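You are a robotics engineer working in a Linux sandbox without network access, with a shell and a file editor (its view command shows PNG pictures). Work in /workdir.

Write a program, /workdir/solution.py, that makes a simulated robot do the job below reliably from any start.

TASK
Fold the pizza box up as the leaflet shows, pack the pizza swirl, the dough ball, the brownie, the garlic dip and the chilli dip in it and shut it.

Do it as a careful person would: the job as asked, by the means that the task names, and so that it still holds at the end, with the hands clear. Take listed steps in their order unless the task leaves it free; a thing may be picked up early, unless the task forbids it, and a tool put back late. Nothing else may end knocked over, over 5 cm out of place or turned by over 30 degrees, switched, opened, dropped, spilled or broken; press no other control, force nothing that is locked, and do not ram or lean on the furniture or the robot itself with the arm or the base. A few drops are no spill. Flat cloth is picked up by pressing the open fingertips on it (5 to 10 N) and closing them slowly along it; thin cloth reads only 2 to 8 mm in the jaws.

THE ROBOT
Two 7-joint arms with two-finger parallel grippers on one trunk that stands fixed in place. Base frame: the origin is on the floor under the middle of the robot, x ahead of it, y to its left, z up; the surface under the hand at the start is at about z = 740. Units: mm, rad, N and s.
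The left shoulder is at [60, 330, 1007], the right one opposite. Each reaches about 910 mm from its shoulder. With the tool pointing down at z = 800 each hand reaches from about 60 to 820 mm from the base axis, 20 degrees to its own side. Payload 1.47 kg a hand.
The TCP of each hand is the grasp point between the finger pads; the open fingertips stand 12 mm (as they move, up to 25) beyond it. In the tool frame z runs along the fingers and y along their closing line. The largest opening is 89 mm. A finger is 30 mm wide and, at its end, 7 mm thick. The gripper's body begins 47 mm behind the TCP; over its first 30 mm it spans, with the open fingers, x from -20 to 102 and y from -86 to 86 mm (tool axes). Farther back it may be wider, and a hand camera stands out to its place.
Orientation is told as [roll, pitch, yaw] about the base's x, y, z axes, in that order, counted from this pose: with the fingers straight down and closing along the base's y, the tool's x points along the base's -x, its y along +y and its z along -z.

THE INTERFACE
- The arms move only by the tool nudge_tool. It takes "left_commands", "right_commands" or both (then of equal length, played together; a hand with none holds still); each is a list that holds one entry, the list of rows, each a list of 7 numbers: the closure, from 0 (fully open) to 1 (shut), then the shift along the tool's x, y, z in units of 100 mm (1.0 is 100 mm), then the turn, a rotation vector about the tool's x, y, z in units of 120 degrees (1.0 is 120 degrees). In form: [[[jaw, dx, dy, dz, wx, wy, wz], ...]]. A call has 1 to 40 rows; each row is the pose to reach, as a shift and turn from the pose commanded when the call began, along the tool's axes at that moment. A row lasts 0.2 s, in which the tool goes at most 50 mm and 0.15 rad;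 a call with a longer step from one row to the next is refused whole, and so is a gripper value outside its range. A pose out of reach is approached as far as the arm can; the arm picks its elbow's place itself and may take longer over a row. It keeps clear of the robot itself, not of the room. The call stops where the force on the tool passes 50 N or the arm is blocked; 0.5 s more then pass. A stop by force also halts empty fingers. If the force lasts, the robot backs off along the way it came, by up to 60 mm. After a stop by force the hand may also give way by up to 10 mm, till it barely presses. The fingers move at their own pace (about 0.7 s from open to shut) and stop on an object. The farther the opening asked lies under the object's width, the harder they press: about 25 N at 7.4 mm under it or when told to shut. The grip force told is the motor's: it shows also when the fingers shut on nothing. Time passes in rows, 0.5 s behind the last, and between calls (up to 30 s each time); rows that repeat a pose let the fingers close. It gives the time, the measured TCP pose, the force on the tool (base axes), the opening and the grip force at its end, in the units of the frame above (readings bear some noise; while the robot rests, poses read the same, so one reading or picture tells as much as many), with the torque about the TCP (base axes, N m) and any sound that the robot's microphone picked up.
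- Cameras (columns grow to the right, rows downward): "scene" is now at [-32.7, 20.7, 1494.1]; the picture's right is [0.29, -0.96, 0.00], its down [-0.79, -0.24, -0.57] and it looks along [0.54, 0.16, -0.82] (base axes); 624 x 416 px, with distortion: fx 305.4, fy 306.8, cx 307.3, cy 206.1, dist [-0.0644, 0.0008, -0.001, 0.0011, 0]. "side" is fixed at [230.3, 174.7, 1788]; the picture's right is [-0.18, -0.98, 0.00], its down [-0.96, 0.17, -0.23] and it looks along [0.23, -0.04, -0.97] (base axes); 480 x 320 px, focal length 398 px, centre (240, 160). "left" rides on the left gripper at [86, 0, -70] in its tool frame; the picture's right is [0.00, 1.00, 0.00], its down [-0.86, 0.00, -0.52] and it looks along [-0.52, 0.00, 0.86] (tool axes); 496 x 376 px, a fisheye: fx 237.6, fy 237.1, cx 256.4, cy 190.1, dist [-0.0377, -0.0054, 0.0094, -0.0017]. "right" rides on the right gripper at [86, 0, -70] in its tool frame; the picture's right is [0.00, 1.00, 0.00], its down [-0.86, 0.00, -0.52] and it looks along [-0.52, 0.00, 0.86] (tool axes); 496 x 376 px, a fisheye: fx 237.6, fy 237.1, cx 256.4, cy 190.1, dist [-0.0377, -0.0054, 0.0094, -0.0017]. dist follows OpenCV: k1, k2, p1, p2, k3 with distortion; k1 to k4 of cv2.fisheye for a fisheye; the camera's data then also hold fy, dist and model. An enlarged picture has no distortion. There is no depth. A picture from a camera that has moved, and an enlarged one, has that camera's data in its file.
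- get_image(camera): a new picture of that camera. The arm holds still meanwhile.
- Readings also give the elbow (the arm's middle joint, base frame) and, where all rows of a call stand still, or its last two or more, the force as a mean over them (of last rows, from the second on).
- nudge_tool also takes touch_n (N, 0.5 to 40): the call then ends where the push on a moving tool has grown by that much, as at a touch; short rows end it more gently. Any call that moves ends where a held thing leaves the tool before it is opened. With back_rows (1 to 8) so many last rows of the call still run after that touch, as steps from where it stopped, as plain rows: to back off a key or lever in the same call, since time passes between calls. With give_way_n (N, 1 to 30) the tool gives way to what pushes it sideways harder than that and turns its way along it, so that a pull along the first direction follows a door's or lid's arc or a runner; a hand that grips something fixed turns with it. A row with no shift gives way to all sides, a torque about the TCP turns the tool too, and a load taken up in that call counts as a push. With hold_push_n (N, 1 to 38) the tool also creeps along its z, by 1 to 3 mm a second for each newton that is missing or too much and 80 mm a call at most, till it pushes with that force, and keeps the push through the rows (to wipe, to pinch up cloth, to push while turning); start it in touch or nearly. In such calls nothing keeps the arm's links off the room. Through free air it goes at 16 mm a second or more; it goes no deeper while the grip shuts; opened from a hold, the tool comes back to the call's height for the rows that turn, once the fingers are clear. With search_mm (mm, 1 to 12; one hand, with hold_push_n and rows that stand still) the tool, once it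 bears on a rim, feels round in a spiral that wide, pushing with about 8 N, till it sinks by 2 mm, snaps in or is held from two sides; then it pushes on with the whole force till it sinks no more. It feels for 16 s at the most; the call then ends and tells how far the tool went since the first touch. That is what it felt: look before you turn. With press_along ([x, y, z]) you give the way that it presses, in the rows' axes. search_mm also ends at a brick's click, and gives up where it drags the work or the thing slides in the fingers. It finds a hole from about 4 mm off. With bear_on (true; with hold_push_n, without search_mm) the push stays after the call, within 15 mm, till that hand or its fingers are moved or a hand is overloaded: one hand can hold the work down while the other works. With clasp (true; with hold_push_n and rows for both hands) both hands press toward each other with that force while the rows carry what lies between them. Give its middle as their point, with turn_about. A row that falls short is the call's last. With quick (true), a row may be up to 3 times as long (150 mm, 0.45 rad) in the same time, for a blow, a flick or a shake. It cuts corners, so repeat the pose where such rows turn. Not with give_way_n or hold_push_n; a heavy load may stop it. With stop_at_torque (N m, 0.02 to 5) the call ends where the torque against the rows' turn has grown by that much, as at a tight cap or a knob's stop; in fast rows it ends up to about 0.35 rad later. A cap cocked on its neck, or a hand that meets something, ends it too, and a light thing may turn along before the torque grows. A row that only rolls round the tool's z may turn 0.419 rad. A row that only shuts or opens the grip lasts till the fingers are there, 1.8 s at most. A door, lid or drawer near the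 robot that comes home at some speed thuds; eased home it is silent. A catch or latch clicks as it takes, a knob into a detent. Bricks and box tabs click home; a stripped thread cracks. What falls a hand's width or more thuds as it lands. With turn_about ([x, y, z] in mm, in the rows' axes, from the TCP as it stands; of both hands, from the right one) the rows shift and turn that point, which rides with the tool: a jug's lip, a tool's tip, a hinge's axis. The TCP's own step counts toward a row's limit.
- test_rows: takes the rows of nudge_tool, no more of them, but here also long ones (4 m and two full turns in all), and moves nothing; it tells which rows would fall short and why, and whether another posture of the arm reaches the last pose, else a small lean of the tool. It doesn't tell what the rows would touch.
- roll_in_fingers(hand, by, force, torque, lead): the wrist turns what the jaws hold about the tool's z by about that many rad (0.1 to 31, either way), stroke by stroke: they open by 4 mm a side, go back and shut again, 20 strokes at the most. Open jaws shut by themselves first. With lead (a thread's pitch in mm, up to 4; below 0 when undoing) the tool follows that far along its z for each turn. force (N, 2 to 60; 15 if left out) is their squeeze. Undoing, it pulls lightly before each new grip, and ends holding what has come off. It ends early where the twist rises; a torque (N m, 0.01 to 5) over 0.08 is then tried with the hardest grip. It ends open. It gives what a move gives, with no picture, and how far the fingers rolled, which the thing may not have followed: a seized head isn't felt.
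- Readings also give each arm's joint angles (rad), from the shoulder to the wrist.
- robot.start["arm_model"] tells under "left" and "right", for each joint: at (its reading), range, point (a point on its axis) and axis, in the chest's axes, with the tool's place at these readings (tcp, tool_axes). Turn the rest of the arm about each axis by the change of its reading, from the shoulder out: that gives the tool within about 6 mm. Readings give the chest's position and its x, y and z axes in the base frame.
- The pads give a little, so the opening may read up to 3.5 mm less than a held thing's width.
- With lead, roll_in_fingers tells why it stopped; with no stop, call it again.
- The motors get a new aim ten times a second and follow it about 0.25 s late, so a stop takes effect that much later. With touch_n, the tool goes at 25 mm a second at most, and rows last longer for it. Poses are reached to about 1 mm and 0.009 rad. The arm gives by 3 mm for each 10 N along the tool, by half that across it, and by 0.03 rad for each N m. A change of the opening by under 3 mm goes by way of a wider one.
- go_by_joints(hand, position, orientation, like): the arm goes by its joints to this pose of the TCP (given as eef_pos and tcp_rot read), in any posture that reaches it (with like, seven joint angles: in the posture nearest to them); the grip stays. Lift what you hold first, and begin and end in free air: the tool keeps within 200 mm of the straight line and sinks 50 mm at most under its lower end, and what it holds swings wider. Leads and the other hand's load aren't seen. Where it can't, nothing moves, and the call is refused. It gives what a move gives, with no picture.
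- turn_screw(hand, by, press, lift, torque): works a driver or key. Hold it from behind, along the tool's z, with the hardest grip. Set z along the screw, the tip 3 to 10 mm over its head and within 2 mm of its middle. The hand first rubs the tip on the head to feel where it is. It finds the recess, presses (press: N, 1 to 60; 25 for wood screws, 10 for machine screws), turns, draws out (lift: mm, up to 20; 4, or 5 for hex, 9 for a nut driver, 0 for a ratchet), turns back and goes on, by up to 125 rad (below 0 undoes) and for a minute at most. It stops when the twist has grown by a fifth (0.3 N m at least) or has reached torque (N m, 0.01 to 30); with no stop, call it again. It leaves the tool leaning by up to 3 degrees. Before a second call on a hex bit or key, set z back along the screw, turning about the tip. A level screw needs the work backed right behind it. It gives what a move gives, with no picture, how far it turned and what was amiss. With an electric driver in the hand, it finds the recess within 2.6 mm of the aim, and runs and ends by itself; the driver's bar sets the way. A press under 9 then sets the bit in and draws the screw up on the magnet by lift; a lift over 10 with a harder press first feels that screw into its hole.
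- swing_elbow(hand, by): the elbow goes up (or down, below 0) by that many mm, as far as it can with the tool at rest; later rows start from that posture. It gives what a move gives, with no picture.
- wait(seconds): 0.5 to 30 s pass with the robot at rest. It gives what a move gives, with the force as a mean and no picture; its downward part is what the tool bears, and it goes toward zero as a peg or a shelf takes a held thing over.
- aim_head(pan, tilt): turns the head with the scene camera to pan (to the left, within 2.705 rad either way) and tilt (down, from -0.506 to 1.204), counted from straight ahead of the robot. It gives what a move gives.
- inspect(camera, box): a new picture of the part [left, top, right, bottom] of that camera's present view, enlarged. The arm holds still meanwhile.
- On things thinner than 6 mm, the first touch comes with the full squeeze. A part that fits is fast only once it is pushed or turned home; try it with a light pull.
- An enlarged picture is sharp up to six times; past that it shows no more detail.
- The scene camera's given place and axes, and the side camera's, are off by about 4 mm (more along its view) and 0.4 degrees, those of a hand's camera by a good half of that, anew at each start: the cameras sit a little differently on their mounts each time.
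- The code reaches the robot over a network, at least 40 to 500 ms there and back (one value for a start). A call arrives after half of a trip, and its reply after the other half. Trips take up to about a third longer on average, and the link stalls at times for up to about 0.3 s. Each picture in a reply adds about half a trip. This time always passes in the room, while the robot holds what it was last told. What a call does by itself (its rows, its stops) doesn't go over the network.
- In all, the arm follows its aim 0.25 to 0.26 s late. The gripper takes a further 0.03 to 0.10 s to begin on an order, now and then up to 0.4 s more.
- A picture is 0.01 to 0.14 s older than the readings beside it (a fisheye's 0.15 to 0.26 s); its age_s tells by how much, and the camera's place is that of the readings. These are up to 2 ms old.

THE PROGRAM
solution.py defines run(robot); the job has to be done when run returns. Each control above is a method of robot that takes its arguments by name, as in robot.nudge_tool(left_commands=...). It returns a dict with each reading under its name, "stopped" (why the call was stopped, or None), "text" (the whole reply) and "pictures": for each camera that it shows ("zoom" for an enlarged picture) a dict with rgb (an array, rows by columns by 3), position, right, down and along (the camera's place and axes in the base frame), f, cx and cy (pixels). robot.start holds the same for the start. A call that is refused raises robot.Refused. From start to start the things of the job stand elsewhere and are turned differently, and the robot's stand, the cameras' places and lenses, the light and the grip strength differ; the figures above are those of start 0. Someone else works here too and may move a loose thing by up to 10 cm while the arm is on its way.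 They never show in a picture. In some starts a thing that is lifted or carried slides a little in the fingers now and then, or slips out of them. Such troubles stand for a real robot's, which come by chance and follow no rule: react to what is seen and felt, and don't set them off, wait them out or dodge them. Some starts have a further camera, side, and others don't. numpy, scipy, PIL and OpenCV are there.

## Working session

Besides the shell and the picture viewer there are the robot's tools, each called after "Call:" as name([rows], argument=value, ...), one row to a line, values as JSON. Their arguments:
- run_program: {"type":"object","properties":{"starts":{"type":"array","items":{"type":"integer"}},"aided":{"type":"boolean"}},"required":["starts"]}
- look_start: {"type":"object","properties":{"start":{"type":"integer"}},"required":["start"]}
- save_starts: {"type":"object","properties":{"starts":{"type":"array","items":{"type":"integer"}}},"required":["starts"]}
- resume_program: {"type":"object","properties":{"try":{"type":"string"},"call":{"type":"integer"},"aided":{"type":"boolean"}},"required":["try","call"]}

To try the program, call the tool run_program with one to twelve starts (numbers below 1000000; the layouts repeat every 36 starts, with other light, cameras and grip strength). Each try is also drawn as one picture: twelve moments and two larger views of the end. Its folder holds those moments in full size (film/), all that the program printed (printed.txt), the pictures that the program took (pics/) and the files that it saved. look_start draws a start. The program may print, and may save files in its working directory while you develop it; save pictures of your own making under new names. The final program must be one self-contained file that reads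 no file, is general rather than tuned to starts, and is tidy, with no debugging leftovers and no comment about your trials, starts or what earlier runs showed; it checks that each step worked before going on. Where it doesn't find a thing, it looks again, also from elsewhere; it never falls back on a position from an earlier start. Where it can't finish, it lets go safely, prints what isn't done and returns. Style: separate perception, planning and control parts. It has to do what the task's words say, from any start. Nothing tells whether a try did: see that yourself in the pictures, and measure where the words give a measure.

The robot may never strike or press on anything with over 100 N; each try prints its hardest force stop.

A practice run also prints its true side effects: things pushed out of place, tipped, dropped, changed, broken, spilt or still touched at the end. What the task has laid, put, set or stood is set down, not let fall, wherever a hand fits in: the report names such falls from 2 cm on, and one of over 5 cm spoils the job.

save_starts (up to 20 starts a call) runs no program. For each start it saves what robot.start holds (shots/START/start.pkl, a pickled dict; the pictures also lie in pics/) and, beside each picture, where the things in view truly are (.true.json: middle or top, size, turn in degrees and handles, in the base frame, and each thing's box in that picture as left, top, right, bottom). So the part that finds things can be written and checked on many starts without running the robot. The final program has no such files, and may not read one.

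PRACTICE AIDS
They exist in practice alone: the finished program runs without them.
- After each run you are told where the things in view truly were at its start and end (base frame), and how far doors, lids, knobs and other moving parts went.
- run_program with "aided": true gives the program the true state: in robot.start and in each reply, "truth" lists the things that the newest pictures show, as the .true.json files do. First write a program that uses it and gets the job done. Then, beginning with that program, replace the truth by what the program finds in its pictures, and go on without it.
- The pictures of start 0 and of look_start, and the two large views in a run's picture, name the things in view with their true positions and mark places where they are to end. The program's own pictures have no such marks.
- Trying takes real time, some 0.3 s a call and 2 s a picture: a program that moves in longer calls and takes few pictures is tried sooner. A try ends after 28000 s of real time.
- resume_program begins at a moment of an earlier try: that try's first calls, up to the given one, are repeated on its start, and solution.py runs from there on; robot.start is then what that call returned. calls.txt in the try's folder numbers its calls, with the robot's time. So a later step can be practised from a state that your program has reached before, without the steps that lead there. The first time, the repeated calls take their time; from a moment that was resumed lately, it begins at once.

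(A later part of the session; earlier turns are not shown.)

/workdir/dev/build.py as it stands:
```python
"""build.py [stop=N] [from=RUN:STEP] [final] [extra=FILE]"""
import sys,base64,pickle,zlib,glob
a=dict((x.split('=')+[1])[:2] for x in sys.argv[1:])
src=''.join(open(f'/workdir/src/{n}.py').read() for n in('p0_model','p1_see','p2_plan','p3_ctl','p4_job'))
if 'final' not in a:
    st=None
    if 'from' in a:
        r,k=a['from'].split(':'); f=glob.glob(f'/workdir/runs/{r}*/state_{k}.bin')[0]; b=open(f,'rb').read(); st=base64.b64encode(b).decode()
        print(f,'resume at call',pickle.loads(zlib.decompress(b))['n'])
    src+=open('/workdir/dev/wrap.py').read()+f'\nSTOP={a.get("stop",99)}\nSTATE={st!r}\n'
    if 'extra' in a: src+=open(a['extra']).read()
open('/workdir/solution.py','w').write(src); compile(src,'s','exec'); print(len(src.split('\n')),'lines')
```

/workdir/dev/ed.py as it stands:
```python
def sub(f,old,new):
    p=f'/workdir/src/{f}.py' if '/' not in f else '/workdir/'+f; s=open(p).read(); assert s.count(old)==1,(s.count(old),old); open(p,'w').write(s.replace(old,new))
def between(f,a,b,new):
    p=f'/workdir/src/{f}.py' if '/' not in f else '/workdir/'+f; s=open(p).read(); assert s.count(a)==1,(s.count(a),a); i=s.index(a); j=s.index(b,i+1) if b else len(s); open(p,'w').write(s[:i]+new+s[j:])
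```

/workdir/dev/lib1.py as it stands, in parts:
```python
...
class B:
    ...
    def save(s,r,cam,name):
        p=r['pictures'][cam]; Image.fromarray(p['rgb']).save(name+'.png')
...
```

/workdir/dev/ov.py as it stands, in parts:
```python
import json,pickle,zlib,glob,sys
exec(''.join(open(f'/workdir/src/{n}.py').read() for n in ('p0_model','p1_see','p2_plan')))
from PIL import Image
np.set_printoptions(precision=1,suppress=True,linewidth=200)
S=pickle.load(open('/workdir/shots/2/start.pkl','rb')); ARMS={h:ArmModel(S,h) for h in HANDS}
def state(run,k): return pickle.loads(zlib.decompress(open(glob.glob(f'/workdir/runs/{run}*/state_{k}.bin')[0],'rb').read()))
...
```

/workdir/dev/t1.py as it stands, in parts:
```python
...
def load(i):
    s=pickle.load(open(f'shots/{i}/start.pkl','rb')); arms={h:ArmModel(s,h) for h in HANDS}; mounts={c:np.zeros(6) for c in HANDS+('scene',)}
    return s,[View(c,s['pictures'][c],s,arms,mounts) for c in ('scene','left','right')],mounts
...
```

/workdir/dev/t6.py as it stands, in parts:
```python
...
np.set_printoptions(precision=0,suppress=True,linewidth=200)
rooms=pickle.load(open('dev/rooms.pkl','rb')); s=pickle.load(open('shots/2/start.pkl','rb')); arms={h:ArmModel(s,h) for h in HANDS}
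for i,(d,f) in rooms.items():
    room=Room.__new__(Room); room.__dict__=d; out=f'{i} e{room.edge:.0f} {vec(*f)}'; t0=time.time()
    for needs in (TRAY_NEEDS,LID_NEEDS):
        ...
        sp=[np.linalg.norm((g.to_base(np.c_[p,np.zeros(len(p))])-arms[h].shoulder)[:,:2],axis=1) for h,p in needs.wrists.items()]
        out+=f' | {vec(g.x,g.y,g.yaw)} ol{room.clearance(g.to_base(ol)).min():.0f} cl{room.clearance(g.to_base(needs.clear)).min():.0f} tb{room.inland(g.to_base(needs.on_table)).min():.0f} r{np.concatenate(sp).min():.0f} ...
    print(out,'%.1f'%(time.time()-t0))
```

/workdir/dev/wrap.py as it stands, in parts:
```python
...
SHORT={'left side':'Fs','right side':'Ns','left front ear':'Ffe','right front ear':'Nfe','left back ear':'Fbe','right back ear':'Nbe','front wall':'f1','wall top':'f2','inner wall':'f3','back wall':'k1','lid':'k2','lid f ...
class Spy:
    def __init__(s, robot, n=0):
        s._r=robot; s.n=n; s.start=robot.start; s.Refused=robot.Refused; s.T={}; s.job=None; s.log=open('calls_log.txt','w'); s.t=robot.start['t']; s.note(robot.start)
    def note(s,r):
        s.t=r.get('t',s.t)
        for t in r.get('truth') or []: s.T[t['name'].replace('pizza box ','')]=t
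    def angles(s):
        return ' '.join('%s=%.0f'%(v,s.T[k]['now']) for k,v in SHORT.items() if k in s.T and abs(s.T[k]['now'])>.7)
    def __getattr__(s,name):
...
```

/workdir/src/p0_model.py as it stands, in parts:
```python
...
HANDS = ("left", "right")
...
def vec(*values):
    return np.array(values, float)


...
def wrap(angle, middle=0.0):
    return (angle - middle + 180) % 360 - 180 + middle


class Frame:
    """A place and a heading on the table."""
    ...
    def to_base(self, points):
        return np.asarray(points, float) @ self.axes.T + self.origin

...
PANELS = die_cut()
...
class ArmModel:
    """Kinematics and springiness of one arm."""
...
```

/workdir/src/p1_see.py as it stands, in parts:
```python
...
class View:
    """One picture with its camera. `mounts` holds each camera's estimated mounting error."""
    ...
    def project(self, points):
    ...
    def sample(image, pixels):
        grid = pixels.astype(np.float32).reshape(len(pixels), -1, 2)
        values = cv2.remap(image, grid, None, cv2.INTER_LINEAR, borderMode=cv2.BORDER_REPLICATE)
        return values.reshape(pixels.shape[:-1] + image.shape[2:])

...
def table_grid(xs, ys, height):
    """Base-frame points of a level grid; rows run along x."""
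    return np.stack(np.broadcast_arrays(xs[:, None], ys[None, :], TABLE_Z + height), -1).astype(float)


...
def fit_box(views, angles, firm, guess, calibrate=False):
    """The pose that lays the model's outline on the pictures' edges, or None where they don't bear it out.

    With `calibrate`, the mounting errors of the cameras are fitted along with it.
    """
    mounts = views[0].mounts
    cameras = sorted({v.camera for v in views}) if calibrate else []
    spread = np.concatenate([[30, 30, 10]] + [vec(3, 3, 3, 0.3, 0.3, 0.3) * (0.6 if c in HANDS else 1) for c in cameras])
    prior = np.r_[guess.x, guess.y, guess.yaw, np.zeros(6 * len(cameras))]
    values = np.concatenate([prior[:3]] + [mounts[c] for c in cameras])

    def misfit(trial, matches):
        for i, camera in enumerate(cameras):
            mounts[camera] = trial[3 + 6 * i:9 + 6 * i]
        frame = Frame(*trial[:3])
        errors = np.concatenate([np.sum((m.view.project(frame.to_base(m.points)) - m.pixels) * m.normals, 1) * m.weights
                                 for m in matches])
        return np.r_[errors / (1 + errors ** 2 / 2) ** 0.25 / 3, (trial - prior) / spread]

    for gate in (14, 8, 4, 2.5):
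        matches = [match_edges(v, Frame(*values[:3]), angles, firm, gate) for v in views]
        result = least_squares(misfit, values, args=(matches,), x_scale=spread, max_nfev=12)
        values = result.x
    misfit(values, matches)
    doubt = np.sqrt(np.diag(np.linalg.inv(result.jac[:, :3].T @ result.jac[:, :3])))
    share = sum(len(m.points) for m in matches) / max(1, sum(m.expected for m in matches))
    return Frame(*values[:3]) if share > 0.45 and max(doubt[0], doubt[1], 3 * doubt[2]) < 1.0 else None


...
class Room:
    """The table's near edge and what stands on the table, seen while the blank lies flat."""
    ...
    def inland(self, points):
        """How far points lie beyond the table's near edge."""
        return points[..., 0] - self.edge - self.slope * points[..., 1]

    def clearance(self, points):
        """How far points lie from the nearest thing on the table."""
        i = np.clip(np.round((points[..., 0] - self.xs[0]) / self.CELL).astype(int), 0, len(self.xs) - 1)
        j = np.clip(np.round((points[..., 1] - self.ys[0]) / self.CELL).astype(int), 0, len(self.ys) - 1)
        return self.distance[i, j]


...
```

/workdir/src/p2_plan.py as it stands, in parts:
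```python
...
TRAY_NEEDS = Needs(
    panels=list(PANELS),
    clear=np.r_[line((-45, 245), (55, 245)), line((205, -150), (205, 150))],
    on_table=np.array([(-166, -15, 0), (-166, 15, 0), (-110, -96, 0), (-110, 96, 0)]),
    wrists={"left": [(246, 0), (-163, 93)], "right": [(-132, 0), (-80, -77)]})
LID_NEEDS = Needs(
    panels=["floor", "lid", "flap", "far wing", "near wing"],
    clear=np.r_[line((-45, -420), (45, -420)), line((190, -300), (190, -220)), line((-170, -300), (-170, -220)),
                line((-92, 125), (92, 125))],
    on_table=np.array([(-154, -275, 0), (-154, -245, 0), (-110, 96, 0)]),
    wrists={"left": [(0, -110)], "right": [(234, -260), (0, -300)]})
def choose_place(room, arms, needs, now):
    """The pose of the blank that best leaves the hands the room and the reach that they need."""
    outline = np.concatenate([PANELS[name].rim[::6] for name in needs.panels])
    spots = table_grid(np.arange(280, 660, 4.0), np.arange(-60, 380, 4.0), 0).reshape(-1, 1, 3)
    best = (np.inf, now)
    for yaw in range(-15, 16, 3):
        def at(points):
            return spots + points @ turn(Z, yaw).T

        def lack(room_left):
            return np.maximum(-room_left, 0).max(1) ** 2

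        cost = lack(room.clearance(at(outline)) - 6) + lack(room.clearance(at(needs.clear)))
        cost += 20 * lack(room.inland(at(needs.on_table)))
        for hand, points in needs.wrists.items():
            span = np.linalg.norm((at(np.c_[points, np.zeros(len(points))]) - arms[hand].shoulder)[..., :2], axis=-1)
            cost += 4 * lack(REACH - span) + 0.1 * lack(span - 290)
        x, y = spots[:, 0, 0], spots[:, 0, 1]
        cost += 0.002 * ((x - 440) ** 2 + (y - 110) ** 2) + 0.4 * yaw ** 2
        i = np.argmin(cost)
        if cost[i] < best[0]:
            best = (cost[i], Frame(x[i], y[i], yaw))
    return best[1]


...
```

Call:
resume_program(try="049_start2", call=91, aided=true)

```text
start 2: the program ran to its end; ended at 691 s after 299 calls; force stops 0; side effects: none; picture: runs/050_start2/film.png
truly, at the start (base frame, mm): pizza box middle [477.0, 122.0, 741.0], turned -178.0 degrees; pizza swirl middle [456.0, 439.0, 761.0], turned 77.0 degrees; pizza box inside top [477.0, 121.0, 743.0], turned -178.0 degrees; dough ball middle [549.0, 418.0, 764.0], turned 117.0 degrees; brownie middle [642.0, 397.0, 760.0], turned 85.0 degrees; garlic dip middle [519.0, 504.0, 762.0], turned -103.0 degrees; chilli dip middle [613.0, 483.0, 762.0], turned -83.0 degrees; pizza box back wall middle [481.0, -1.0, 741.0], turned to -0.0 degrees (shut 90.0, open 0.0); pizza box right back ear middle [363.0, -4.0, 741.0], turned to 0.0 degrees (shut 90.0, open 0.0); pizza box lid middle [484.0, -119.0, 741.0], turned to 0.0 degrees (shut 90.0, open 0.0); pizza box left back ear middle [599.0, 3.0, 741.0], turned to 0.0 degrees (shut 90.0, open 0.0); pizza box right side middle [359.0, 119.0, 741.0], turned to 0.0 degrees (shut 90.0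, open 0.0); pizza box right lid wing middle [377.0, -126.0, 741.0], turned to 0.0 degrees (shut 90.0, open 0.0); pizza box left side middle [595.0, 126.0, 741.0], turned to 0.0 degrees (shut 90.0, open 0.0); pizza box left lid wing middle [592.0, -119.0, 741.0], turned to 0.0 degrees (shut 90.0, open 0.0); white serving board middle [558.0, 457.0, 745.0], turned -103.0 degrees
truly, at the end (base frame, mm): pizza box middle [454.0, 159.0, 741.0], turned -179.0 degrees; pizza swirl middle [487.0, 122.0, 754.0], turned 63.0 degrees; dough ball middle [420.0, 122.0, 757.0], turned 108.0 degrees; brownie middle [454.0, 190.0, 753.0], turned 91.0 degrees; garlic dip middle [401.0, 191.0, 755.0], turned -123.0 degrees; chilli dip middle [506.0, 191.0, 755.0], turned -97.0 degrees; pizza box wall top middle [453.0, 252.0, 795.0], turned to 80.8 degrees (shut 90.0, open 0.0); pizza box front wall middle [453.0, 256.0, 768.0], turned to 89.5 degrees (shut 90.0, open 0.0); pizza box inner wall middle [453.0, 249.0, 769.0], turned to 98.3 degrees (shut 90.0, open 0.0); pizza box lid flap middle [453.0, 244.0, 771.0], turned to 87.2 degrees (shut 90.0, open 0.0); pizza box back wall middle [455.0, 61.0, 768.0], turned to 87.7 degrees (shut 90.0, open 0.0); pizza box left front ear middle [515.0, 253.0, 768.0], turned to 89.6 degrees (shut 90.0, open 0.0); pizza box left back ear middle [517.0, 66.0, 768.0], turned to 89.7 degrees (shut 90.0, open 0.0); pizza box right back ear middle [392.0, 65.0, 768.0], turned to 89.7 degrees (shut 90.0, open 0.0); white serving board middle [558.0, 457.0, 745.0], turned -103.0 degrees; pizza box lid middle [454.0, 152.0, 794.0], turned to 92.6 degrees (shut 90.0, open 0.0)
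truly, parts that move: pizza box back wall turns from 90 (shut) to 0 (open) degrees: -0 at the start, -0.1 to 90.5 on the way, 87.7 at the end; pizza box right back ear turns from 90 (shut) to 0 (open) degrees: 0 at the start, -53.2 to 157.1 on the way, 89.7 at the end; pizza box lid turns from 90 (shut) to 0 (open) degrees: 0 at the start, -0.2 to 92.6 on the way, 92.6 at the end; pizza box left back ear turns from 90 (shut) to 0 (open) degrees: 0 at the start, -68.5 to 154 on the way, 89.7 at the end; pizza box right side turns from 90 (shut) to 0 (open) degrees: 0 at the start, 0 to 153.2 on the way, 88.8 at the end; pizza box right lid wing turns from 90 (shut) to 0 (open) degrees: 0 at the start, 0 to 164.2 on the way, 95.1 at the end; pizza box left side turns from 90 (shut) to 0 (open) degrees: 0 at the start, 0 to 157.8 on the way, 88.8 at the end; pizza box left lid wing turns from 90 (shut) to 0 (open) degrees: 0 at the start, 0 to 163.7 on the way, 94.7 at the end
547 [453.3 158.8   0.2] moved [-0.1  0.2 -0. ] err [ 0.3 -1.2  0.2] tilt 0 Fs=89 Ns=89 Ffe=90 Nfe=90 Fbe=89 Nbe=91 f1=90 f2=81 f3=98 k1=22 k2=4 k3=52 Fw=95 Nw=96
     place True [-32.6 -34.7   9.7] [ 0.1  0.1 -0.1]
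   pick brownie [641.  396.  761.6] 0.9 84 Grasp(yaw=np.float64(-186.0), lean=array([-0., -0.]), width=48) True 10.5
     grip 48.1 12.8 [-0.  -0.2  0.5]
  look#319 t=573 [453.1 159.    0.2] moved [-0.2  0.2  0.1] err [ 0.1 -1.   0.2] tilt 0 Fs=89 Ns=89 Ffe=90 Nfe=90 Fbe=89 Nbe=91 f1=90 f2=81 f3=98 k1=22 k2=4 k3=52 Fw=95 Nw=96
     place True [ 0.3 32.4  8.6] [ 0.4  0.3 -0.3]
   pick garlic dip [520. 504. 774.] 0.9 0 Grasp(yaw=np.float64(-159.262665508758), lean=array([-0., -0.]), width=47) True 10.0
     grip 46.3 7.8 [-0.7 -0.1  0.4]
  look#336 t=597 [453.2 158.8   0.2] moved [ 0.1 -0.2 -0. ] err [ 0.2 -1.2  0.2] tilt 0 Fs=89 Ns=89 Ffe=90 Nfe=90 Fbe=89 Nbe=91 f1=90 f2=81 f3=98 k1=22 k2=4 k3=52 Fw=95 Nw=96
     place True [-52.1  32.2   8.9] [-0.5  1.1 -0.7]
   pick chilli dip [614. 483. 774.] 0.9 0 Grasp(yaw=np.float64(-164.54470920476433), lean=array([-0., -0.]), width=47) True 10.1
     grip 45.9 7.7 [ 0.5  0.3 -0.8]
  look#361 t=630 [453.1 158.8   0.2] moved [-0.1  0.1  0. ] err [ 0.1 -1.2  0.2] tilt 0 Fs=89 Ns=89 Ffe=90 Nfe=90 Fbe=89 Nbe=91 f1=90 f2=81 f3=98 k1=22 k2=4 k3=52 Fw=95 Nw=96
     place True [53. 31.  8.] [ 0.4 -0.2  1.3]
  look#370 t=643 [453.6 159.    0.2] moved [ 0.5  0.1 -0.1] err [ 0.6 -1.   0.2] tilt 0 Fs=89 Ns=89 Ffe=90 Nfe=90 Fbe=89 Nbe=91 f1=90 f2=81 f3=98 k1=22 k2=4 k3=52 Fw=95 Nw=96
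   in box pizza swirl (array([ 33., -36.,  16.]), np.float32(0.79))
   in box dough ball (array([-30., -33.,  19.]), np.float32(0.54))
   in box brownie None
   in box garlic dip (array([-52.,  31.,  27.]), np.float32(0.81))
   in box chilli dip (array([52., 30., 27.]), np.float32(0.89))
== 9 shut the lid (call 370, t=643, real 921)
  look#374 t=648 [453.4 158.9   0.2] moved [-0.3 -0.1  0.1] err [ 0.4 -1.1  0.2] tilt 0 Fs=89 Ns=89 Ffe=90 Nfe=90 Fbe=89 Nbe=91 f1=90 f2=81 f3=98 k1=22 k2=4 k3=52 Fw=95 Nw=96
   lid 20 22
   tuck [0.  3.3 1.1] [-0.  -3.3  0.2]
   press False [-0.7 66.3 57.1] [ 0.8 -0.2  0.3]
  look#390 t=691 [453.9 157.9   0.5] moved [ 0.6 -1.   0.3] err [-0.1 -1.1 -0.5] tilt 0 Fs=89 Ns=89 Ffe=90 Nfe=90 Fbe=90 Nbe=90 f1=90 f2=81 f3=98 k1=88 k2=93 k3=87 Fw=95 Nw=95
   shut (np.int64(90), np.int64(100)) (np.int64(64), np.int64(100))
END t=691 Fs=89 Ns=89 Ffe=90 Nfe=90 Fbe=90 Nbe=90 f1=90 f2=81 f3=98 k1=88 k2=93 k3=87 Fw=95 Nw=95
```

View /workdir/runs/050_start2/film.png

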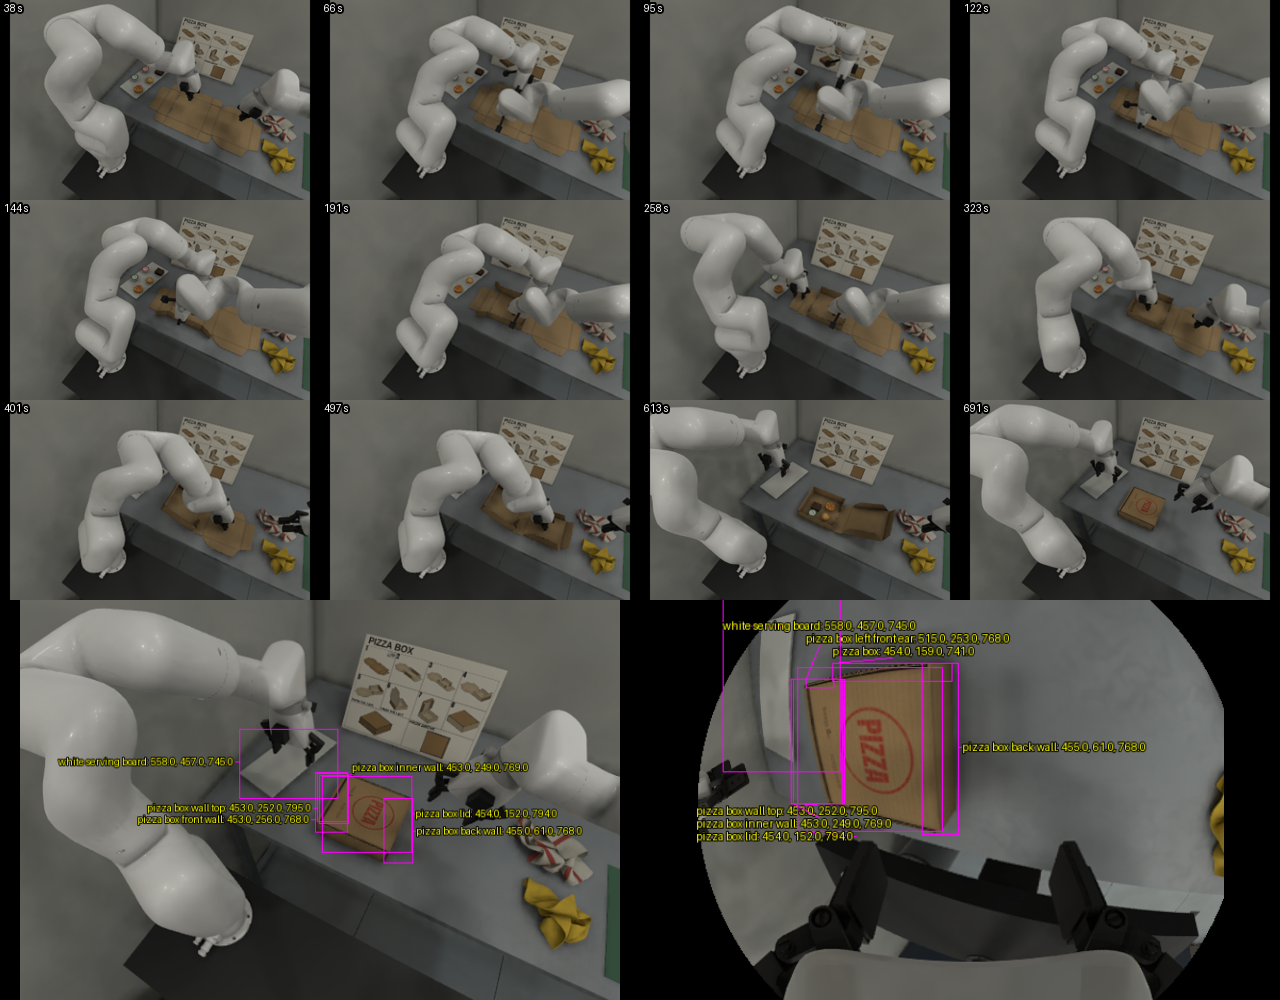

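```bash
cd /workdir; head -52 runs/050_start2/printed.txt | sed 's/Fs=89 Ns=89 Ffe=90 Nfe=90//; s/np.int64//g; s/np.float64//g' | cut -c1-190; grep -c . runs/050_start2/calls_log.txt; grep "!" runs/050_start2/calls_log.txt | grep -v "as much as" | cut -c1-200 | sort | uniq -c
```

```text
== 3 fold in the ears (call 92, t=144, real 0)
  look#100 t=168 [475.9 120.4   1.4] moved [-0.7  0.6  0. ] err [-0.1 -0.6  0.4] tilt 0 Fs=92 Ns=87 Ffe=-36 Nfe=-27 Fbe=-36 Nbe=92
   ear near back ear 2.7 ((0), (130))
  look#109 t=180 [475.7 120.4   1.3] moved [-0.2  0.  -0.1] err [-0.3 -0.6  0.3] tilt 0 Fs=92 Ns=87 Ffe=-36 Nfe=-27 Fbe=-36 Nbe=92
  look#117 t=202 [475.9 120.2   1.4] moved [ 0.2 -0.2  0. ] err [-0.1 -0.8  0.4] tilt 0 Fs=86 Ns=87 Ffe=-36 Nfe=-27 Fbe=90 Nbe=92
   ear far back ear 2.1 ((0), (130))
  look#125 t=225 [475.6 120.5   1.4] moved [-0.2  0.3 -0. ] err [-0.4 -0.5  0.4] tilt 0 Fs=86 Ns=87 Ffe=93 Nfe=-27 Fbe=90 Nbe=92
   ear far front ear 2.1 ((90), (130))
  look#133 t=248 [475.7 120.4   1.4] moved [ 0.  -0.1 -0. ] err [-0.3 -0.6  0.4] tilt 0 Fs=86 Ns=86 Ffe=93 Nfe=89 Fbe=90 Nbe=92
   ear near front ear 0.6 ((54), (128))
== 4 fold up the front wall and lock its tabs (call 133, t=248, real 191)
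  look#135 t=248 [475.6 120.4   1.4] moved [-0.1  0.   0. ] err [-0.4 -0.6  0.4] tilt 0 Fs=86 Ns=86 Ffe=93 Nfe=89 Fbe=90 Nbe=92
  look#149 t=278 [475.8 119.    1.2] moved [ 0.2 -1.5 -0.2] err [-0.2 -1.   0.2] tilt 0 Fs=86 Ns=86 Ffe=93 Nfe=89 Fbe=90 Nbe=92 f1=42 f2=6 f3=19
   front ((40), (130))
   seat 20 [22.7 93.3 22.6  9.4] [-10.6   2.2   9.4] 0
   seat 17 [23.9 93.1 21.1  9.4] [-9.2  1.8 11.1] 0
   seat 14 [24.5 93.3 20.3  9.4] [-9.8  3.4 17.1] 0
   seat 11 [24.7 93.3 19.8  9.4] [-12.8   4.7  22.4] 0
   seat 8 [24.8 93.4 18.9 10. ] [-13.5   4.7  27.6] 0
   seat 5 [24.9 93.  18.1 10. ] [-13.3   4.   32.9] 2
  look#164 t=305 [478.  118.6   0.2] moved [ 2.3 -0.3 -1. ] err [ 0.  -0.4  0.2] tilt 0  Fbe=90 Nbe=92 f1=90 f2=81 f3=98
   front ((88), (130))
== 5 slide the box to where the lid can be folded (call 167, t=316, real 324)
  look#170 t=316 [478.  118.3   0.2] moved [-0.  -0.3  0. ] err [-0.  -0.7  0.2] tilt 0  Fbe=90 Nbe=92 f1=90 f2=81 f3=98
  look#181 t=331 [453.2 158.1   0.1] moved [ 5.2 -1.9  0.1] err [0.2 0.1 0.1] tilt 0  Fbe=90 Nbe=92 f1=90 f2=81 f3=98
== 6 fold up the back wall (call 181, t=331, real 362)
  look#189 t=343 [453.5 157.7   0.2] moved [ 0.3 -0.4  0.1] err [ 0.5 -0.3  0.2] tilt 0  Fbe=90 Nbe=92 f1=90 f2=81 f3=98
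  look#205 t=368 [453.5 158.4   0.2] moved [0.  0.7 0. ] err [-0.5 -0.6  0.2] tilt 0  Fbe=90 Nbe=92 f1=90 f2=81 f3=98 k3=21
  look#210 t=382 [453.5 158.1   0.1] moved [ 0.  -0.3 -0.1] err [-0.5 -0.9  0.1] tilt 0  Fbe=90 Nbe=92 f1=90 f2=81 f3=98 k1=90 k3=24
   back ((90), (122))
  look#213 t=389 [453.3 157.9  -0.1] moved [-0.3 -0.1 -0.2] err [-0.7 -1.1 -0.1] tilt 0  Fbe=90 Nbe=92 f1=90 f2=81 f3=98 k1=90 k3=18
   back ((20), (20))
== 7 fold in the lid's wings and flap (call 213, t=389, real 484)
  look#223 t=406 [453.7 158.2   0.2] moved [0.5 0.3 0.3] err [0.7 7.2 0.2] tilt 24  Fbe=90 Nbe=91 f1=90 f2=81 f3=98 k1=22 k2=2 k3=18
  look#239 t=440 [453.7 158.2   0.2] moved [0. 0. 0.] err [0.7 7.2 0.2] tilt 24  Fbe=89 Nbe=91 f1=90 f2=81 f3=98 k1=22 k2=2 k3=18 Fw=96
   fold far wing 3.3 94 130
  look#246 t=455 [453.7 158.2   0.2] moved [0. 0. 0.] err [0.7 7.2 0.2] tilt 24  Fbe=89 Nbe=91 f1=90 f2=81 f3=98 k1=22 k2=2 k3=52 Fw=95
   fold flap 3.0 50 130
  look#248 t=455 [453.7 158.2   0.2] moved [0. 0. 0.] err [0.7 7.2 0.2] tilt 24  Fbe=89 Nbe=91 f1=90 f2=81 f3=98 k1=22 k2=2 k3=52 Fw=95
  look#264 t=490 [453.7 158.2   0.2] moved [0. 0. 0.] err [0.7 7.2 0.2] tilt 24  Fbe=89 Nbe=91 f1=90 f2=81 f3=98 k1=22 k2=2 k3=52 Fw=95 Nw=96
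   fold near wing 8.6 78 130
  look#271 t=506 [453.6 158.9   0.2] moved [-0.1  0.7  0.1] err [ 0.6 -1.1  0.2] tilt 0  Fbe=89 Nbe=91 f1=90 f2=81 f3=98 k1=22 k2=4 k3=52 Fw=95 Nw=96
   back ((22), (24))
== 8 pack the food (call 271, t=506, real 710)
   pick pizza swirl [457.  437.  762.6] 0.82 0 Grasp(yaw=(-164.89271109281856), lean=array([-0., -0.]), width=53) True 10.1
     grip 52.5 10.7 [-0.3 -0.6 -0.1]
  look#285 t=523 [453.4 158.7   0.2] moved [-0.2 -0.3 -0.1] err [ 0.4 -1.3  0.2] tilt 0  Fbe=89 Nbe=91 f1=90 f2=81 f3=98 k1=22 k2=4 k3=52 Fw=95 Nw=96
     place True [ 32.5 -34.9   8.3] [ 0.   0.3 -0.2]
   pick dough ball [551. 417. 766.] 0.89 0 Grasp(yaw=(-169.93146581608175), lean=array([-0., -0.]), width=46) True 10.3
     grip 45.8 9.9 [-0.3  0.8 -1.2]
  look#302 t=547 [453.3 158.8   0.2] moved [-0.1  0.2 -0. ] err [ 0.3 -1.2  0.2] tilt 0  Fbe=89 Nbe=91 f1=90 f2=81 f3=98 k1=22 k2=4 k3=52 Fw=95 Nw=96
     place True [-32.6 -34.7   9.7] [ 0.1  0.1 -0.1]
272
      1       ! heard: click, click
```

```bash
cd /workdir; python - <<'EOF'
exec(open('/workdir/dev/ed.py').read())
sub('p2_plan',"cost = lack(room.clearance(at(outline)) - 6) + lack(room.clearance(at(needs.clear)))","cost = 10 * lack(room.clearance(at(outline)) - 4) + lack(room.clearance(at(needs.clear)))")
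sub('p2_plan',"0.1 * lack(span - 290)","0.03 * lack(span - 290)")
EOF
cat > dev/t7.py <<'EOF'
import pickle,time,sys
exec(''.join(open(f'src/{n}.py').read() for n in ('p0_model','p1_see','p2_plan','p3_ctl','p4_job')))
from PIL import Image
np.set_printoptions(precision=0,suppress=True,linewidth=200)
rooms=pickle.load(open('dev/rooms.pkl','rb')); s=pickle.load(open('shots/2/start.pkl','rb')); arms={h:ArmModel(s,h) for h in HANDS}
tiles=[]
for i in map(int,sys.argv[1:]):
    d,f=rooms[i]; room=Room.__new__(Room); room.__dict__=d; out=f'{i} e{room.edge:.0f} {vec(*f)}'
    s=pickle.load(open(f'shots/{i}/start.pkl','rb')); v=View('scene',s['pictures']['scene'],s,arms,{'scene':np.zeros(6)})
    G=table_grid(np.arange(150,860,2.5),np.arange(-400,640,2.5),0); im=v.sample(v.rgb,v.project(G))*1.3; b=room.clearance(G)<0; im[b]=im[b]*.7+(60,0,60); im[np.abs(room.inland(G))<2]=(0,255,0); im=np.clip(im,0,255).astype(np.uint8)
    for needs,col in ((TRAY_NEEDS,(255,255,0)),(LID_NEEDS,(0,255,255))):
        g=choose_place(room,arms,needs,Frame(*f)); ol=np.concatenate([PANELS[name].rim[::6] for name in needs.panels])
        sp=[np.linalg.norm((g.to_base(np.c_[p,np.zeros(len(p))])-arms[h].shoulder)[:,:2],axis=1) for h,p in needs.wrists.items()]
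        out+=f' | {vec(g.x,g.y,g.yaw)} ol{room.clearance(g.to_base(ol)).min():.0f} cl{room.clearance(g.to_base(needs.clear)).min():.0f} tb{room.inland(g.to_base(needs.on_table)).min():.0f} r{np.concatenate(sp).min():.0f}-{np.concatenate(sp).max():.0f}'
        for p in g.to_base(np.r_[np.concatenate([PANELS[name].rim for name in needs.panels]),needs.clear]): cv2.circle(im,(int((p[1]+400)/2.5),int((p[0]-150)/2.5)),0,col)
    print(out); im=np.ascontiguousarray(im[::-1,::-1]); cv2.putText(im,str(i),(5,20),0,.7,(255,255,0),2); tiles.append(im)
while len(tiles)%4: tiles.append(tiles[0]*0)
Image.fromarray(np.vstack([np.hstack(tiles[k:k+4]) for k in range(0,len(tiles),4)])).save('v.png')
EOF
python dev/t7.py 3 6 12 13 17 18 21 24 25 27 31 32
```

```text
3 e188 [368. 183.   4.] | [384. 168.  -3.] ol4 cl-4 tb29 r177-596 | [388. 212.   0.] ol39 cl4 tb46 r399-629
6 e196 [329. 255.  -1.] | [428. 224.  -3.] ol4 cl-4 tb65 r210-625 | [428. 260.   0.] ol11 cl4 tb78 r410-687
12 e340 [508. 205. -36.] | [508. 184.  12.] ol4 cl4 tb3 r284-695 | [560. 208. -15.] ol36 cl4 tb0 r490-697
13 e188 [413.  51. -13.] | [424. 112.  -6.] ol4 cl4 tb70 r238-656 | [424. 148.   0.] ol4 cl4 tb81 r405-637
17 e230 [366. 187.  15.] | [412. 172.  -3.] ol4 cl-4 tb14 r202-622 | [412. 212.   0.] ol48 cl4 tb28 r419-650
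18 e336 [475. 169.   8.] | [500. 204.   3.] ol4 cl8 tb-0 r276-695 | [532. 160.  -9.] ol36 cl4 tb0 r467-691
21 e232 [410. 179.  22.] | [416. 216.   0.] ol4 cl-16 tb18 r194-613 | [432. 264.   0.] ol48 cl4 tb46 r412-692
24 e336 [482. 166.  -3.] | [500. 144.   9.] ol20 cl-17 tb-2 r290-699 | [532. 164.  -9.] ol40 cl4 tb1 r469-692
25 e436 [651.  45. -34.] | [584.  92.  15.] ol-6 cl-25 tb-16 r392-781 | [644.  68. -15.] ol4 cl-26 tb-12 r518-748
27 e288 [467. 181.  25.] | [456. 220.  12.] ol4 cl-11 tb3 r224-639 | [472. 268.  -6.] ol47 cl4 tb2 r436-693
31 e188 [373. 208.  -1.] | [376. 200.   0.] ol4 cl-4 tb22 r157-577 | [400. 244.   0.] ol21 cl4 tb58 r392-654
32 e192 [482. 165.  -3.] | [416. 220.  -9.] ol4 cl-4 tb58 r210-617 | [436. 260.   0.] ol16 cl4 tb90 r417-694
```

View /workdir/v.png

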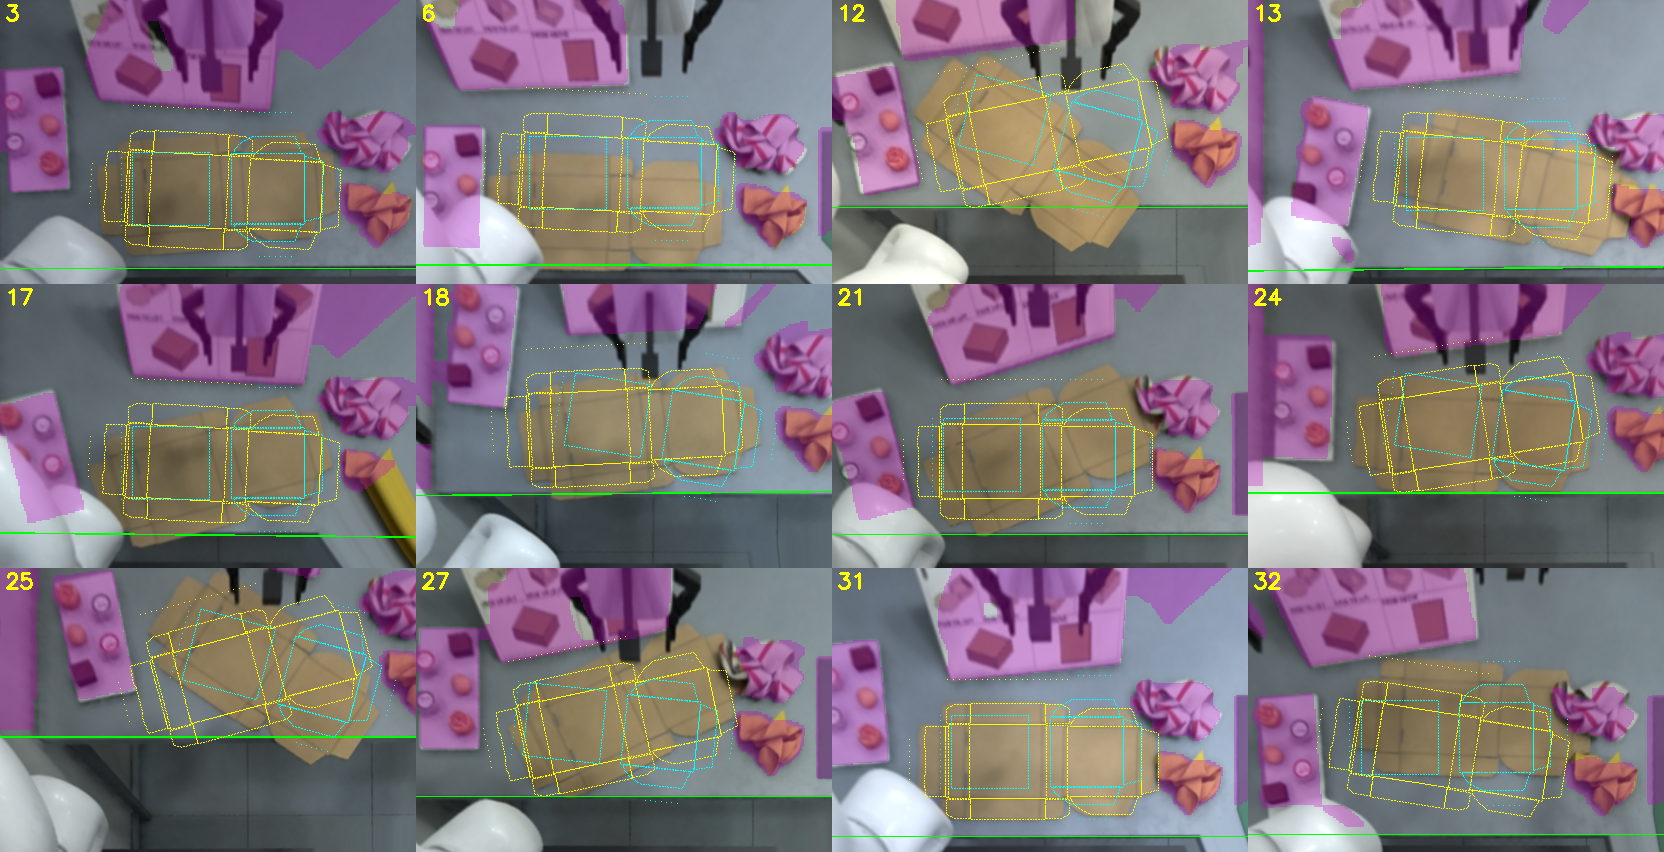

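```bash
cd /workdir; python - <<'EOF'
exec(open('/workdir/dev/ed.py').read())
sub('dev/wrap.py',"class Spy:","""_print=print; _out=open('out.txt','w')
def print(*a):
    import re
    _out.write(re.sub(r'np\\.\\w+\\(([^()]*)\\)',r'\\1',' '.join(map(str,a)))+'\\n'); _out.flush()
    if str(a[0]).startswith(('FAILED','END')): _print(*a)
class Spy:""")
EOF
python dev/build.py
```

```text
1579 lines
```

Call:
run_program(starts=[3,6,12,13,17,18,21,24,27,31,32,34], aided=true)

```text
start 3: the program ran to its end; ended at 53 s after 40 calls; force stops 1, the hardest at 50 N; side effects: none; picture: runs/051_start3/film.png
truly, at the start (base frame, mm): pizza box middle [368.0, 184.0, 741.0], turned -176.0 degrees; pizza swirl middle [434.0, 499.0, 761.0], turned 93.0 degrees; pizza box inside top [368.0, 182.0, 743.0], turned -176.0 degrees; dough ball middle [529.0, 503.0, 764.0], turned 133.0 degrees; brownie middle [624.0, 508.0, 760.0], turned 101.0 degrees; garlic dip middle [477.0, 579.0, 762.0], turned -87.0 degrees; chilli dip middle [573.0, 584.0, 762.0], turned -67.0 degrees; pizza box back wall middle [377.0, 61.0, 741.0], turned to -0.0 degrees (shut 90.0, open 0.0); pizza box left back ear middle [495.0, 70.0, 741.0], turned to 0.0 degrees (shut 90.0, open 0.0); pizza box lid middle [385.0, -57.0, 741.0], turned to 0.0 degrees (shut 90.0, open 0.0); pizza box right back ear middle [259.0, 53.0, 741.0], turned to 0.0 degrees (shut 90.0, open 0.0); pizza box left side middle [486.0, 192.0, 741.0], turned to 0.0 degrees (shut 90.0, open 0.0); pizza box left lid wing middle [493.0, -53.0, 741.0], turned to 0.0 degrees (shut 90.0, open 0.0); pizza box right side middle [250.0, 175.0, 741.0], turned to 0.0 degrees (shut 90.0, open 0.0); pizza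 box right lid wing middle [278.0, -68.0, 741.0], turned to 0.0 degrees (shut 90.0, open 0.0); white serving board middle [527.0, 543.0, 745.0], turned -87.0 degrees
truly, at the end (base frame, mm): pizza box middle [378.0, 178.0, 741.0], turned 179.0 degrees; pizza swirl middle [434.0, 499.0, 761.0], turned 93.0 degrees; pizza box inside top [378.0, 176.0, 743.0], turned 179.0 degrees; dough ball middle [529.0, 503.0, 764.0], turned 133.0 degrees; brownie middle [624.0, 508.0, 760.0], turned 101.0 degrees; garlic dip middle [477.0, 579.0, 762.0], turned -87.0 degrees; chilli dip middle [573.0, 584.0, 762.0], turned -67.0 degrees; pizza box lid middle [374.0, -63.0, 741.0], turned to -0.0 degrees (shut 90.0, open 0.0); pizza box right lid wing middle [266.0, -65.0, 742.0], turned to 0.1 degrees (shut 90.0, open 0.0); pizza box front wall middle [380.0, 301.0, 742.0], turned to 0.0 degrees (shut 90.0, open 0.0); pizza box lid flap middle [373.0, -177.0, 742.0], turned to 0.1 degrees (shut 90.0, open 0.0); pizza box left lid wing middle [482.0, -69.0, 742.0], turned to 0.1 degrees (shut 90.0, open 0.0); pizza box left side middle [496.0, 176.0, 742.0], turned to 0.1 degrees (shut 90.0, open 0.0); pizza box right side middle [260.0, 180.0, 742.0], turned to 0.1 degrees (shut 90.0, open 0.0); pizza box back wall middle [376.0, 55.0, 741.0], turned to 0.0 degrees (shut 90.0, open 0.0); pizza box wall top middle [380.0, 331.0, 742.0], turned to -0.0 degrees (shut 90.0, open 0.0)
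truly, parts that move: pizza box back wall turns from 90 (shut) to 0 (open) degrees: -0 at the start, -0 to -0 on the way, 0 at the end; pizza box left back ear turns from 90 (shut) to 0 (open) degrees: 0 at the start, 0 to 0 on the way, 0 at the end; pizza box lid turns from 90 (shut) to 0 (open) degrees: 0 at the start, 0 to 0 on the way, -0 at the end; pizza box right back ear turns from 90 (shut) to 0 (open) degrees: 0 at the start, 0 to 0 on the way, 0 at the end; pizza box left side turns from 90 (shut) to 0 (open) degrees: 0 at the start, 0 to 0.1 on the way, 0.1 at the end; pizza box left lid wing turns from 90 (shut) to 0 (open) degrees: 0 at the start, 0 to 0.1 on the way, 0.1 at the end; pizza box right side turns from 90 (shut) to 0 (open) degrees: 0 at the start, 0 to 0.1 on the way, 0.1 at the end; pizza box right lid wing turns from 90 (shut) to 0 (open) degrees: 0 at the start, 0 to 0.1 on the way, 0.1 at the end
FAILED call 36 Trouble('stopped in row 6 (left hand): the force on the tool passed its limit at 50 N (the readings are from after the stop); the commanded pose is now the measured one') @ <lambda>:1155 > slide_box:1217 > drag:1082 > move:1007

start 6: the program ran to its end; ended at 41 s after 29 calls; force stops 1, the hardest at 50 N; side effects: none; picture: runs/051_start6/film.png
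truly, at the start (base frame, mm): pizza box middle [328.0, 257.0, 741.0], turned 179.0 degrees; pizza swirl middle [289.0, 506.0, 761.0], turned 89.0 degrees; pizza box inside top [328.0, 256.0, 743.0], turned 179.0 degrees; dough ball middle [384.0, 505.0, 764.0], turned 129.0 degrees; brownie middle [479.0, 503.0, 760.0], turned 97.0 degrees; garlic dip middle [337.0, 583.0, 762.0], turned -91.0 degrees; chilli dip middle [433.0, 582.0, 762.0], turned -71.0 degrees; white serving board middle [384.0, 545.0, 745.0], turned -91.0 degrees; pizza box inner wall middle [332.0, 440.0, 741.0], turned to -0.0 degrees (shut 90.0, open 0.0); pizza box wall top middle [331.0, 411.0, 741.0], turned to -0.0 degrees (shut 90.0, open 0.0); pizza box front wall middle [331.0, 381.0, 741.0], turned to -0.0 degrees (shut 90.0, open 0.0); pizza box left front ear middle [449.0, 378.0, 741.0], turned to -0.0 degrees (shut 90.0, open 0.0); pizza box left lid wing middle [432.0, 11.0, 741.0], turned to 0.0 degrees (shut 90.0, open 0.0); pizza box lid middle [324.0, 16.0, 741.0], turned to 0.0 degrees (shut 90.0, open 0.0); pizza box right front ear middle [213.0, 382.0, 741.0], turned to -0.0 degrees (shut 90.0, open 0.0); pizza box left back ear middle [444.0, 133.0, 741.0], turned to 0.0 degrees (shut 90.0, open 0.0)
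truly, at the end (base frame, mm): pizza box middle [332.0, 257.0, 741.0], turned 179.0 degrees; pizza swirl middle [289.0, 506.0, 761.0], turned 89.0 degrees; pizza box inside top [332.0, 255.0, 743.0], turned 179.0 degrees; dough ball middle [384.0, 505.0, 764.0], turned 129.0 degrees; brownie middle [479.0, 503.0, 760.0], turned 97.0 degrees; garlic dip middle [337.0, 583.0, 762.0], turned -91.0 degrees; chilli dip middle [433.0, 582.0, 762.0], turned -71.0 degrees; pizza box lid middle [328.0, 16.0, 741.0], turned to -0.0 degrees (shut 90.0, open 0.0); pizza box right lid wing middle [220.0, 14.0, 742.0], turned to 0.1 degrees (shut 90.0, open 0.0); pizza box front wall middle [335.0, 380.0, 742.0], turned to 0.0 degrees (shut 90.0, open 0.0); pizza box left lid wing middle [436.0, 10.0, 742.0], turned to 0.1 degrees (shut 90.0, open 0.0); pizza box lid flap middle [326.0, -98.0, 742.0], turned to 0.1 degrees (shut 90.0, open 0.0); pizza box left side middle [451.0, 255.0, 742.0], turned to 0.1 degrees (shut 90.0, open 0.0); pizza box right side middle [214.0, 259.0, 742.0], turned to 0.1 degrees (shut 90.0, open 0.0); pizza box back wall middle [330.0, 134.0, 741.0], turned to -0.0 degrees (shut 90.0, open 0.0); pizza box wall top middle [335.0, 410.0, 742.0], turned to -0.0 degrees (shut 90.0, open 0.0)
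truly, parts that move: pizza box inner wall turns from 90 (shut) to 0 (open) degrees: -0 at the start, -0 to -0 on the way, -0 at the end; pizza box wall top turns from 90 (shut) to 0 (open) degrees: -0 at the start, -0 to -0 on the way, -0 at the end; pizza box front wall turns from 90 (shut) to 0 (open) degrees: -0 at the start, -0 to -0 on the way, 0 at the end; pizza box left front ear turns from 90 (shut) to 0 (open) degrees: -0 at the start, -0 to -0 on the way, -0 at the end; pizza box left lid wing turns from 90 (shut) to 0 (open) degrees: 0 at the start, 0 to 0.1 on the way, 0.1 at the end; pizza box lid turns from 90 (shut) to 0 (open) degrees: 0 at the start, 0 to 0 on the way, -0 at the end; pizza box right front ear turns from 90 (shut) to 0 (open) degrees: -0 at the start, -0 to -0 on the way, -0 at the end; pizza box left back ear turns from 90 (shut) to 0 (open) degrees: 0 at the start, 0 to 0 on the way, 0 at the end
FAILED call 25 Trouble('stopped in row 6 (left hand): the force on the tool passed its limit at 50 N (the readings are from after the stop); the commanded pose is now the measured one') @ <lambda>:1155 > slide_box:1217 > drag:1082 > move:1007

start 12: the program ran to its end; ended at 720 s after 391 calls; force stops 0; side effects: none; picture: runs/051_start12/film.png
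truly, at the start (base frame, mm): pizza box middle [509.0, 207.0, 741.0], turned 144.0 degrees; pizza swirl middle [439.0, 454.0, 761.0], turned 101.0 degrees; pizza box inside top [508.0, 205.0, 743.0], turned 144.0 degrees; dough ball middle [532.0, 472.0, 764.0], turned 141.0 degrees; brownie middle [625.0, 490.0, 760.0], turned 109.0 degrees; garlic dip middle [470.0, 539.0, 762.0], turned -79.0 degrees; chilli dip middle [564.0, 558.0, 762.0], turned -59.0 degrees; pizza box lid middle [367.0, 11.0, 741.0], turned to -0.0 degrees (shut 90.0, open 0.0); pizza box back wall middle [437.0, 107.0, 741.0], turned to -0.0 degrees (shut 90.0, open 0.0); pizza box left lid wing middle [452.0, -55.0, 741.0], turned to 0.0 degrees (shut 90.0, open 0.0); pizza box right lid wing middle [278.0, 72.0, 741.0], turned to 0.0 degrees (shut 90.0, open 0.0); pizza box right front ear middle [486.0, 375.0, 741.0], turned to -0.0 degrees (shut 90.0, open 0.0); pizza box left back ear middle [532.0, 38.0, 741.0], turned to 0.0 degrees (shut 90.0, open 0.0); pizza box lid flap middle [300.0, -80.0, 741.0], turned to 0.0 degrees (shut 90.0, open 0.0); pizza box right back ear middle [342.0, 177.0, 741.0], turned to 0.0 degrees (shut 90.0, open 0.0); pizza box right side middle [414.0, 276.0, 741.0], turned to 0.0 degrees (shut 90.0, open 0.0)
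truly, at the end (base frame, mm): pizza box middle [552.0, 210.0, 741.0], turned 167.0 degrees; pizza swirl middle [575.0, 167.0, 754.0], turned 69.0 degrees; pizza box inside top [552.0, 209.0, 743.0], turned 167.0 degrees; dough ball middle [512.0, 184.0, 757.0], turned 111.0 degrees; brownie middle [561.0, 240.0, 753.0], turned 77.0 degrees; garlic dip middle [510.0, 252.0, 755.0], turned -119.0 degrees; chilli dip middle [564.0, 558.0, 762.0], turned -59.0 degrees; white serving board middle [524.0, 511.0, 745.0], turned -79.0 degrees; pizza box lid flap middle [479.0, -98.0, 861.0], turned to 50.2 degrees (shut 90.0, open 0.0); yellow cloth middle [468.0, -304.0, 760.0]; pizza box right front ear middle [513.0, 316.0, 769.0], turned to 89.6 degrees (shut 90.0, open 0.0); pizza box lid middle [499.0, -12.0, 800.0], turned to 3.6 degrees (shut 90.0, open 0.0); pizza box wall top middle [574.0, 301.0, 795.0], turned to 81.4 degrees (shut 90.0, open 0.0); pizza box front wall middle [575.0, 305.0, 768.0], turned to 89.5 degrees (shut 90.0, open 0.0); pizza box right lid wing middle [418.0, 13.0, 821.0], turned to 95.8 degrees (shut 90.0, open 0.0); pizza box left lid wing middle [584.0, -26.0, 821.0], turned to 95.1 degrees (shut 90.0, open 0.0)
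truly, parts that move: pizza box lid turns from 90 (shut) to 0 (open) degrees: -0 at the start, -0.2 to 3.6 on the way, 3.6 at the end; pizza box back wall turns from 90 (shut) to 0 (open) degrees: -0 at the start, -0.1 to 90.5 on the way, 21.8 at the end; pizza box left lid wing turns from 90 (shut) to 0 (open) degrees: 0 at the start, 0 to 163.4 on the way, 95.1 at the end; pizza box right lid wing turns from 90 (shut) to 0 (open) degrees: 0 at the start, 0 to 163.8 on the way, 95.8 at the end; pizza box right front ear turns from 90 (shut) to 0 (open) degrees: -0 at the start, -45.3 to 151 on the way, 89.6 at the end; pizza box left back ear turns from 90 (shut) to 0 (open) degrees: 0 at the start, -62.1 to 152.5 on the way, 89 at the end; pizza box lid flap turns from 90 (shut) to 0 (open) degrees: 0 at the start, 0 to 94.2 on the way, 50.2 at the end; pizza box right back ear turns from 90 (shut) to 0 (open) degrees: 0 at the start, -45.2 to 153.9 on the way, 89.8 at the end
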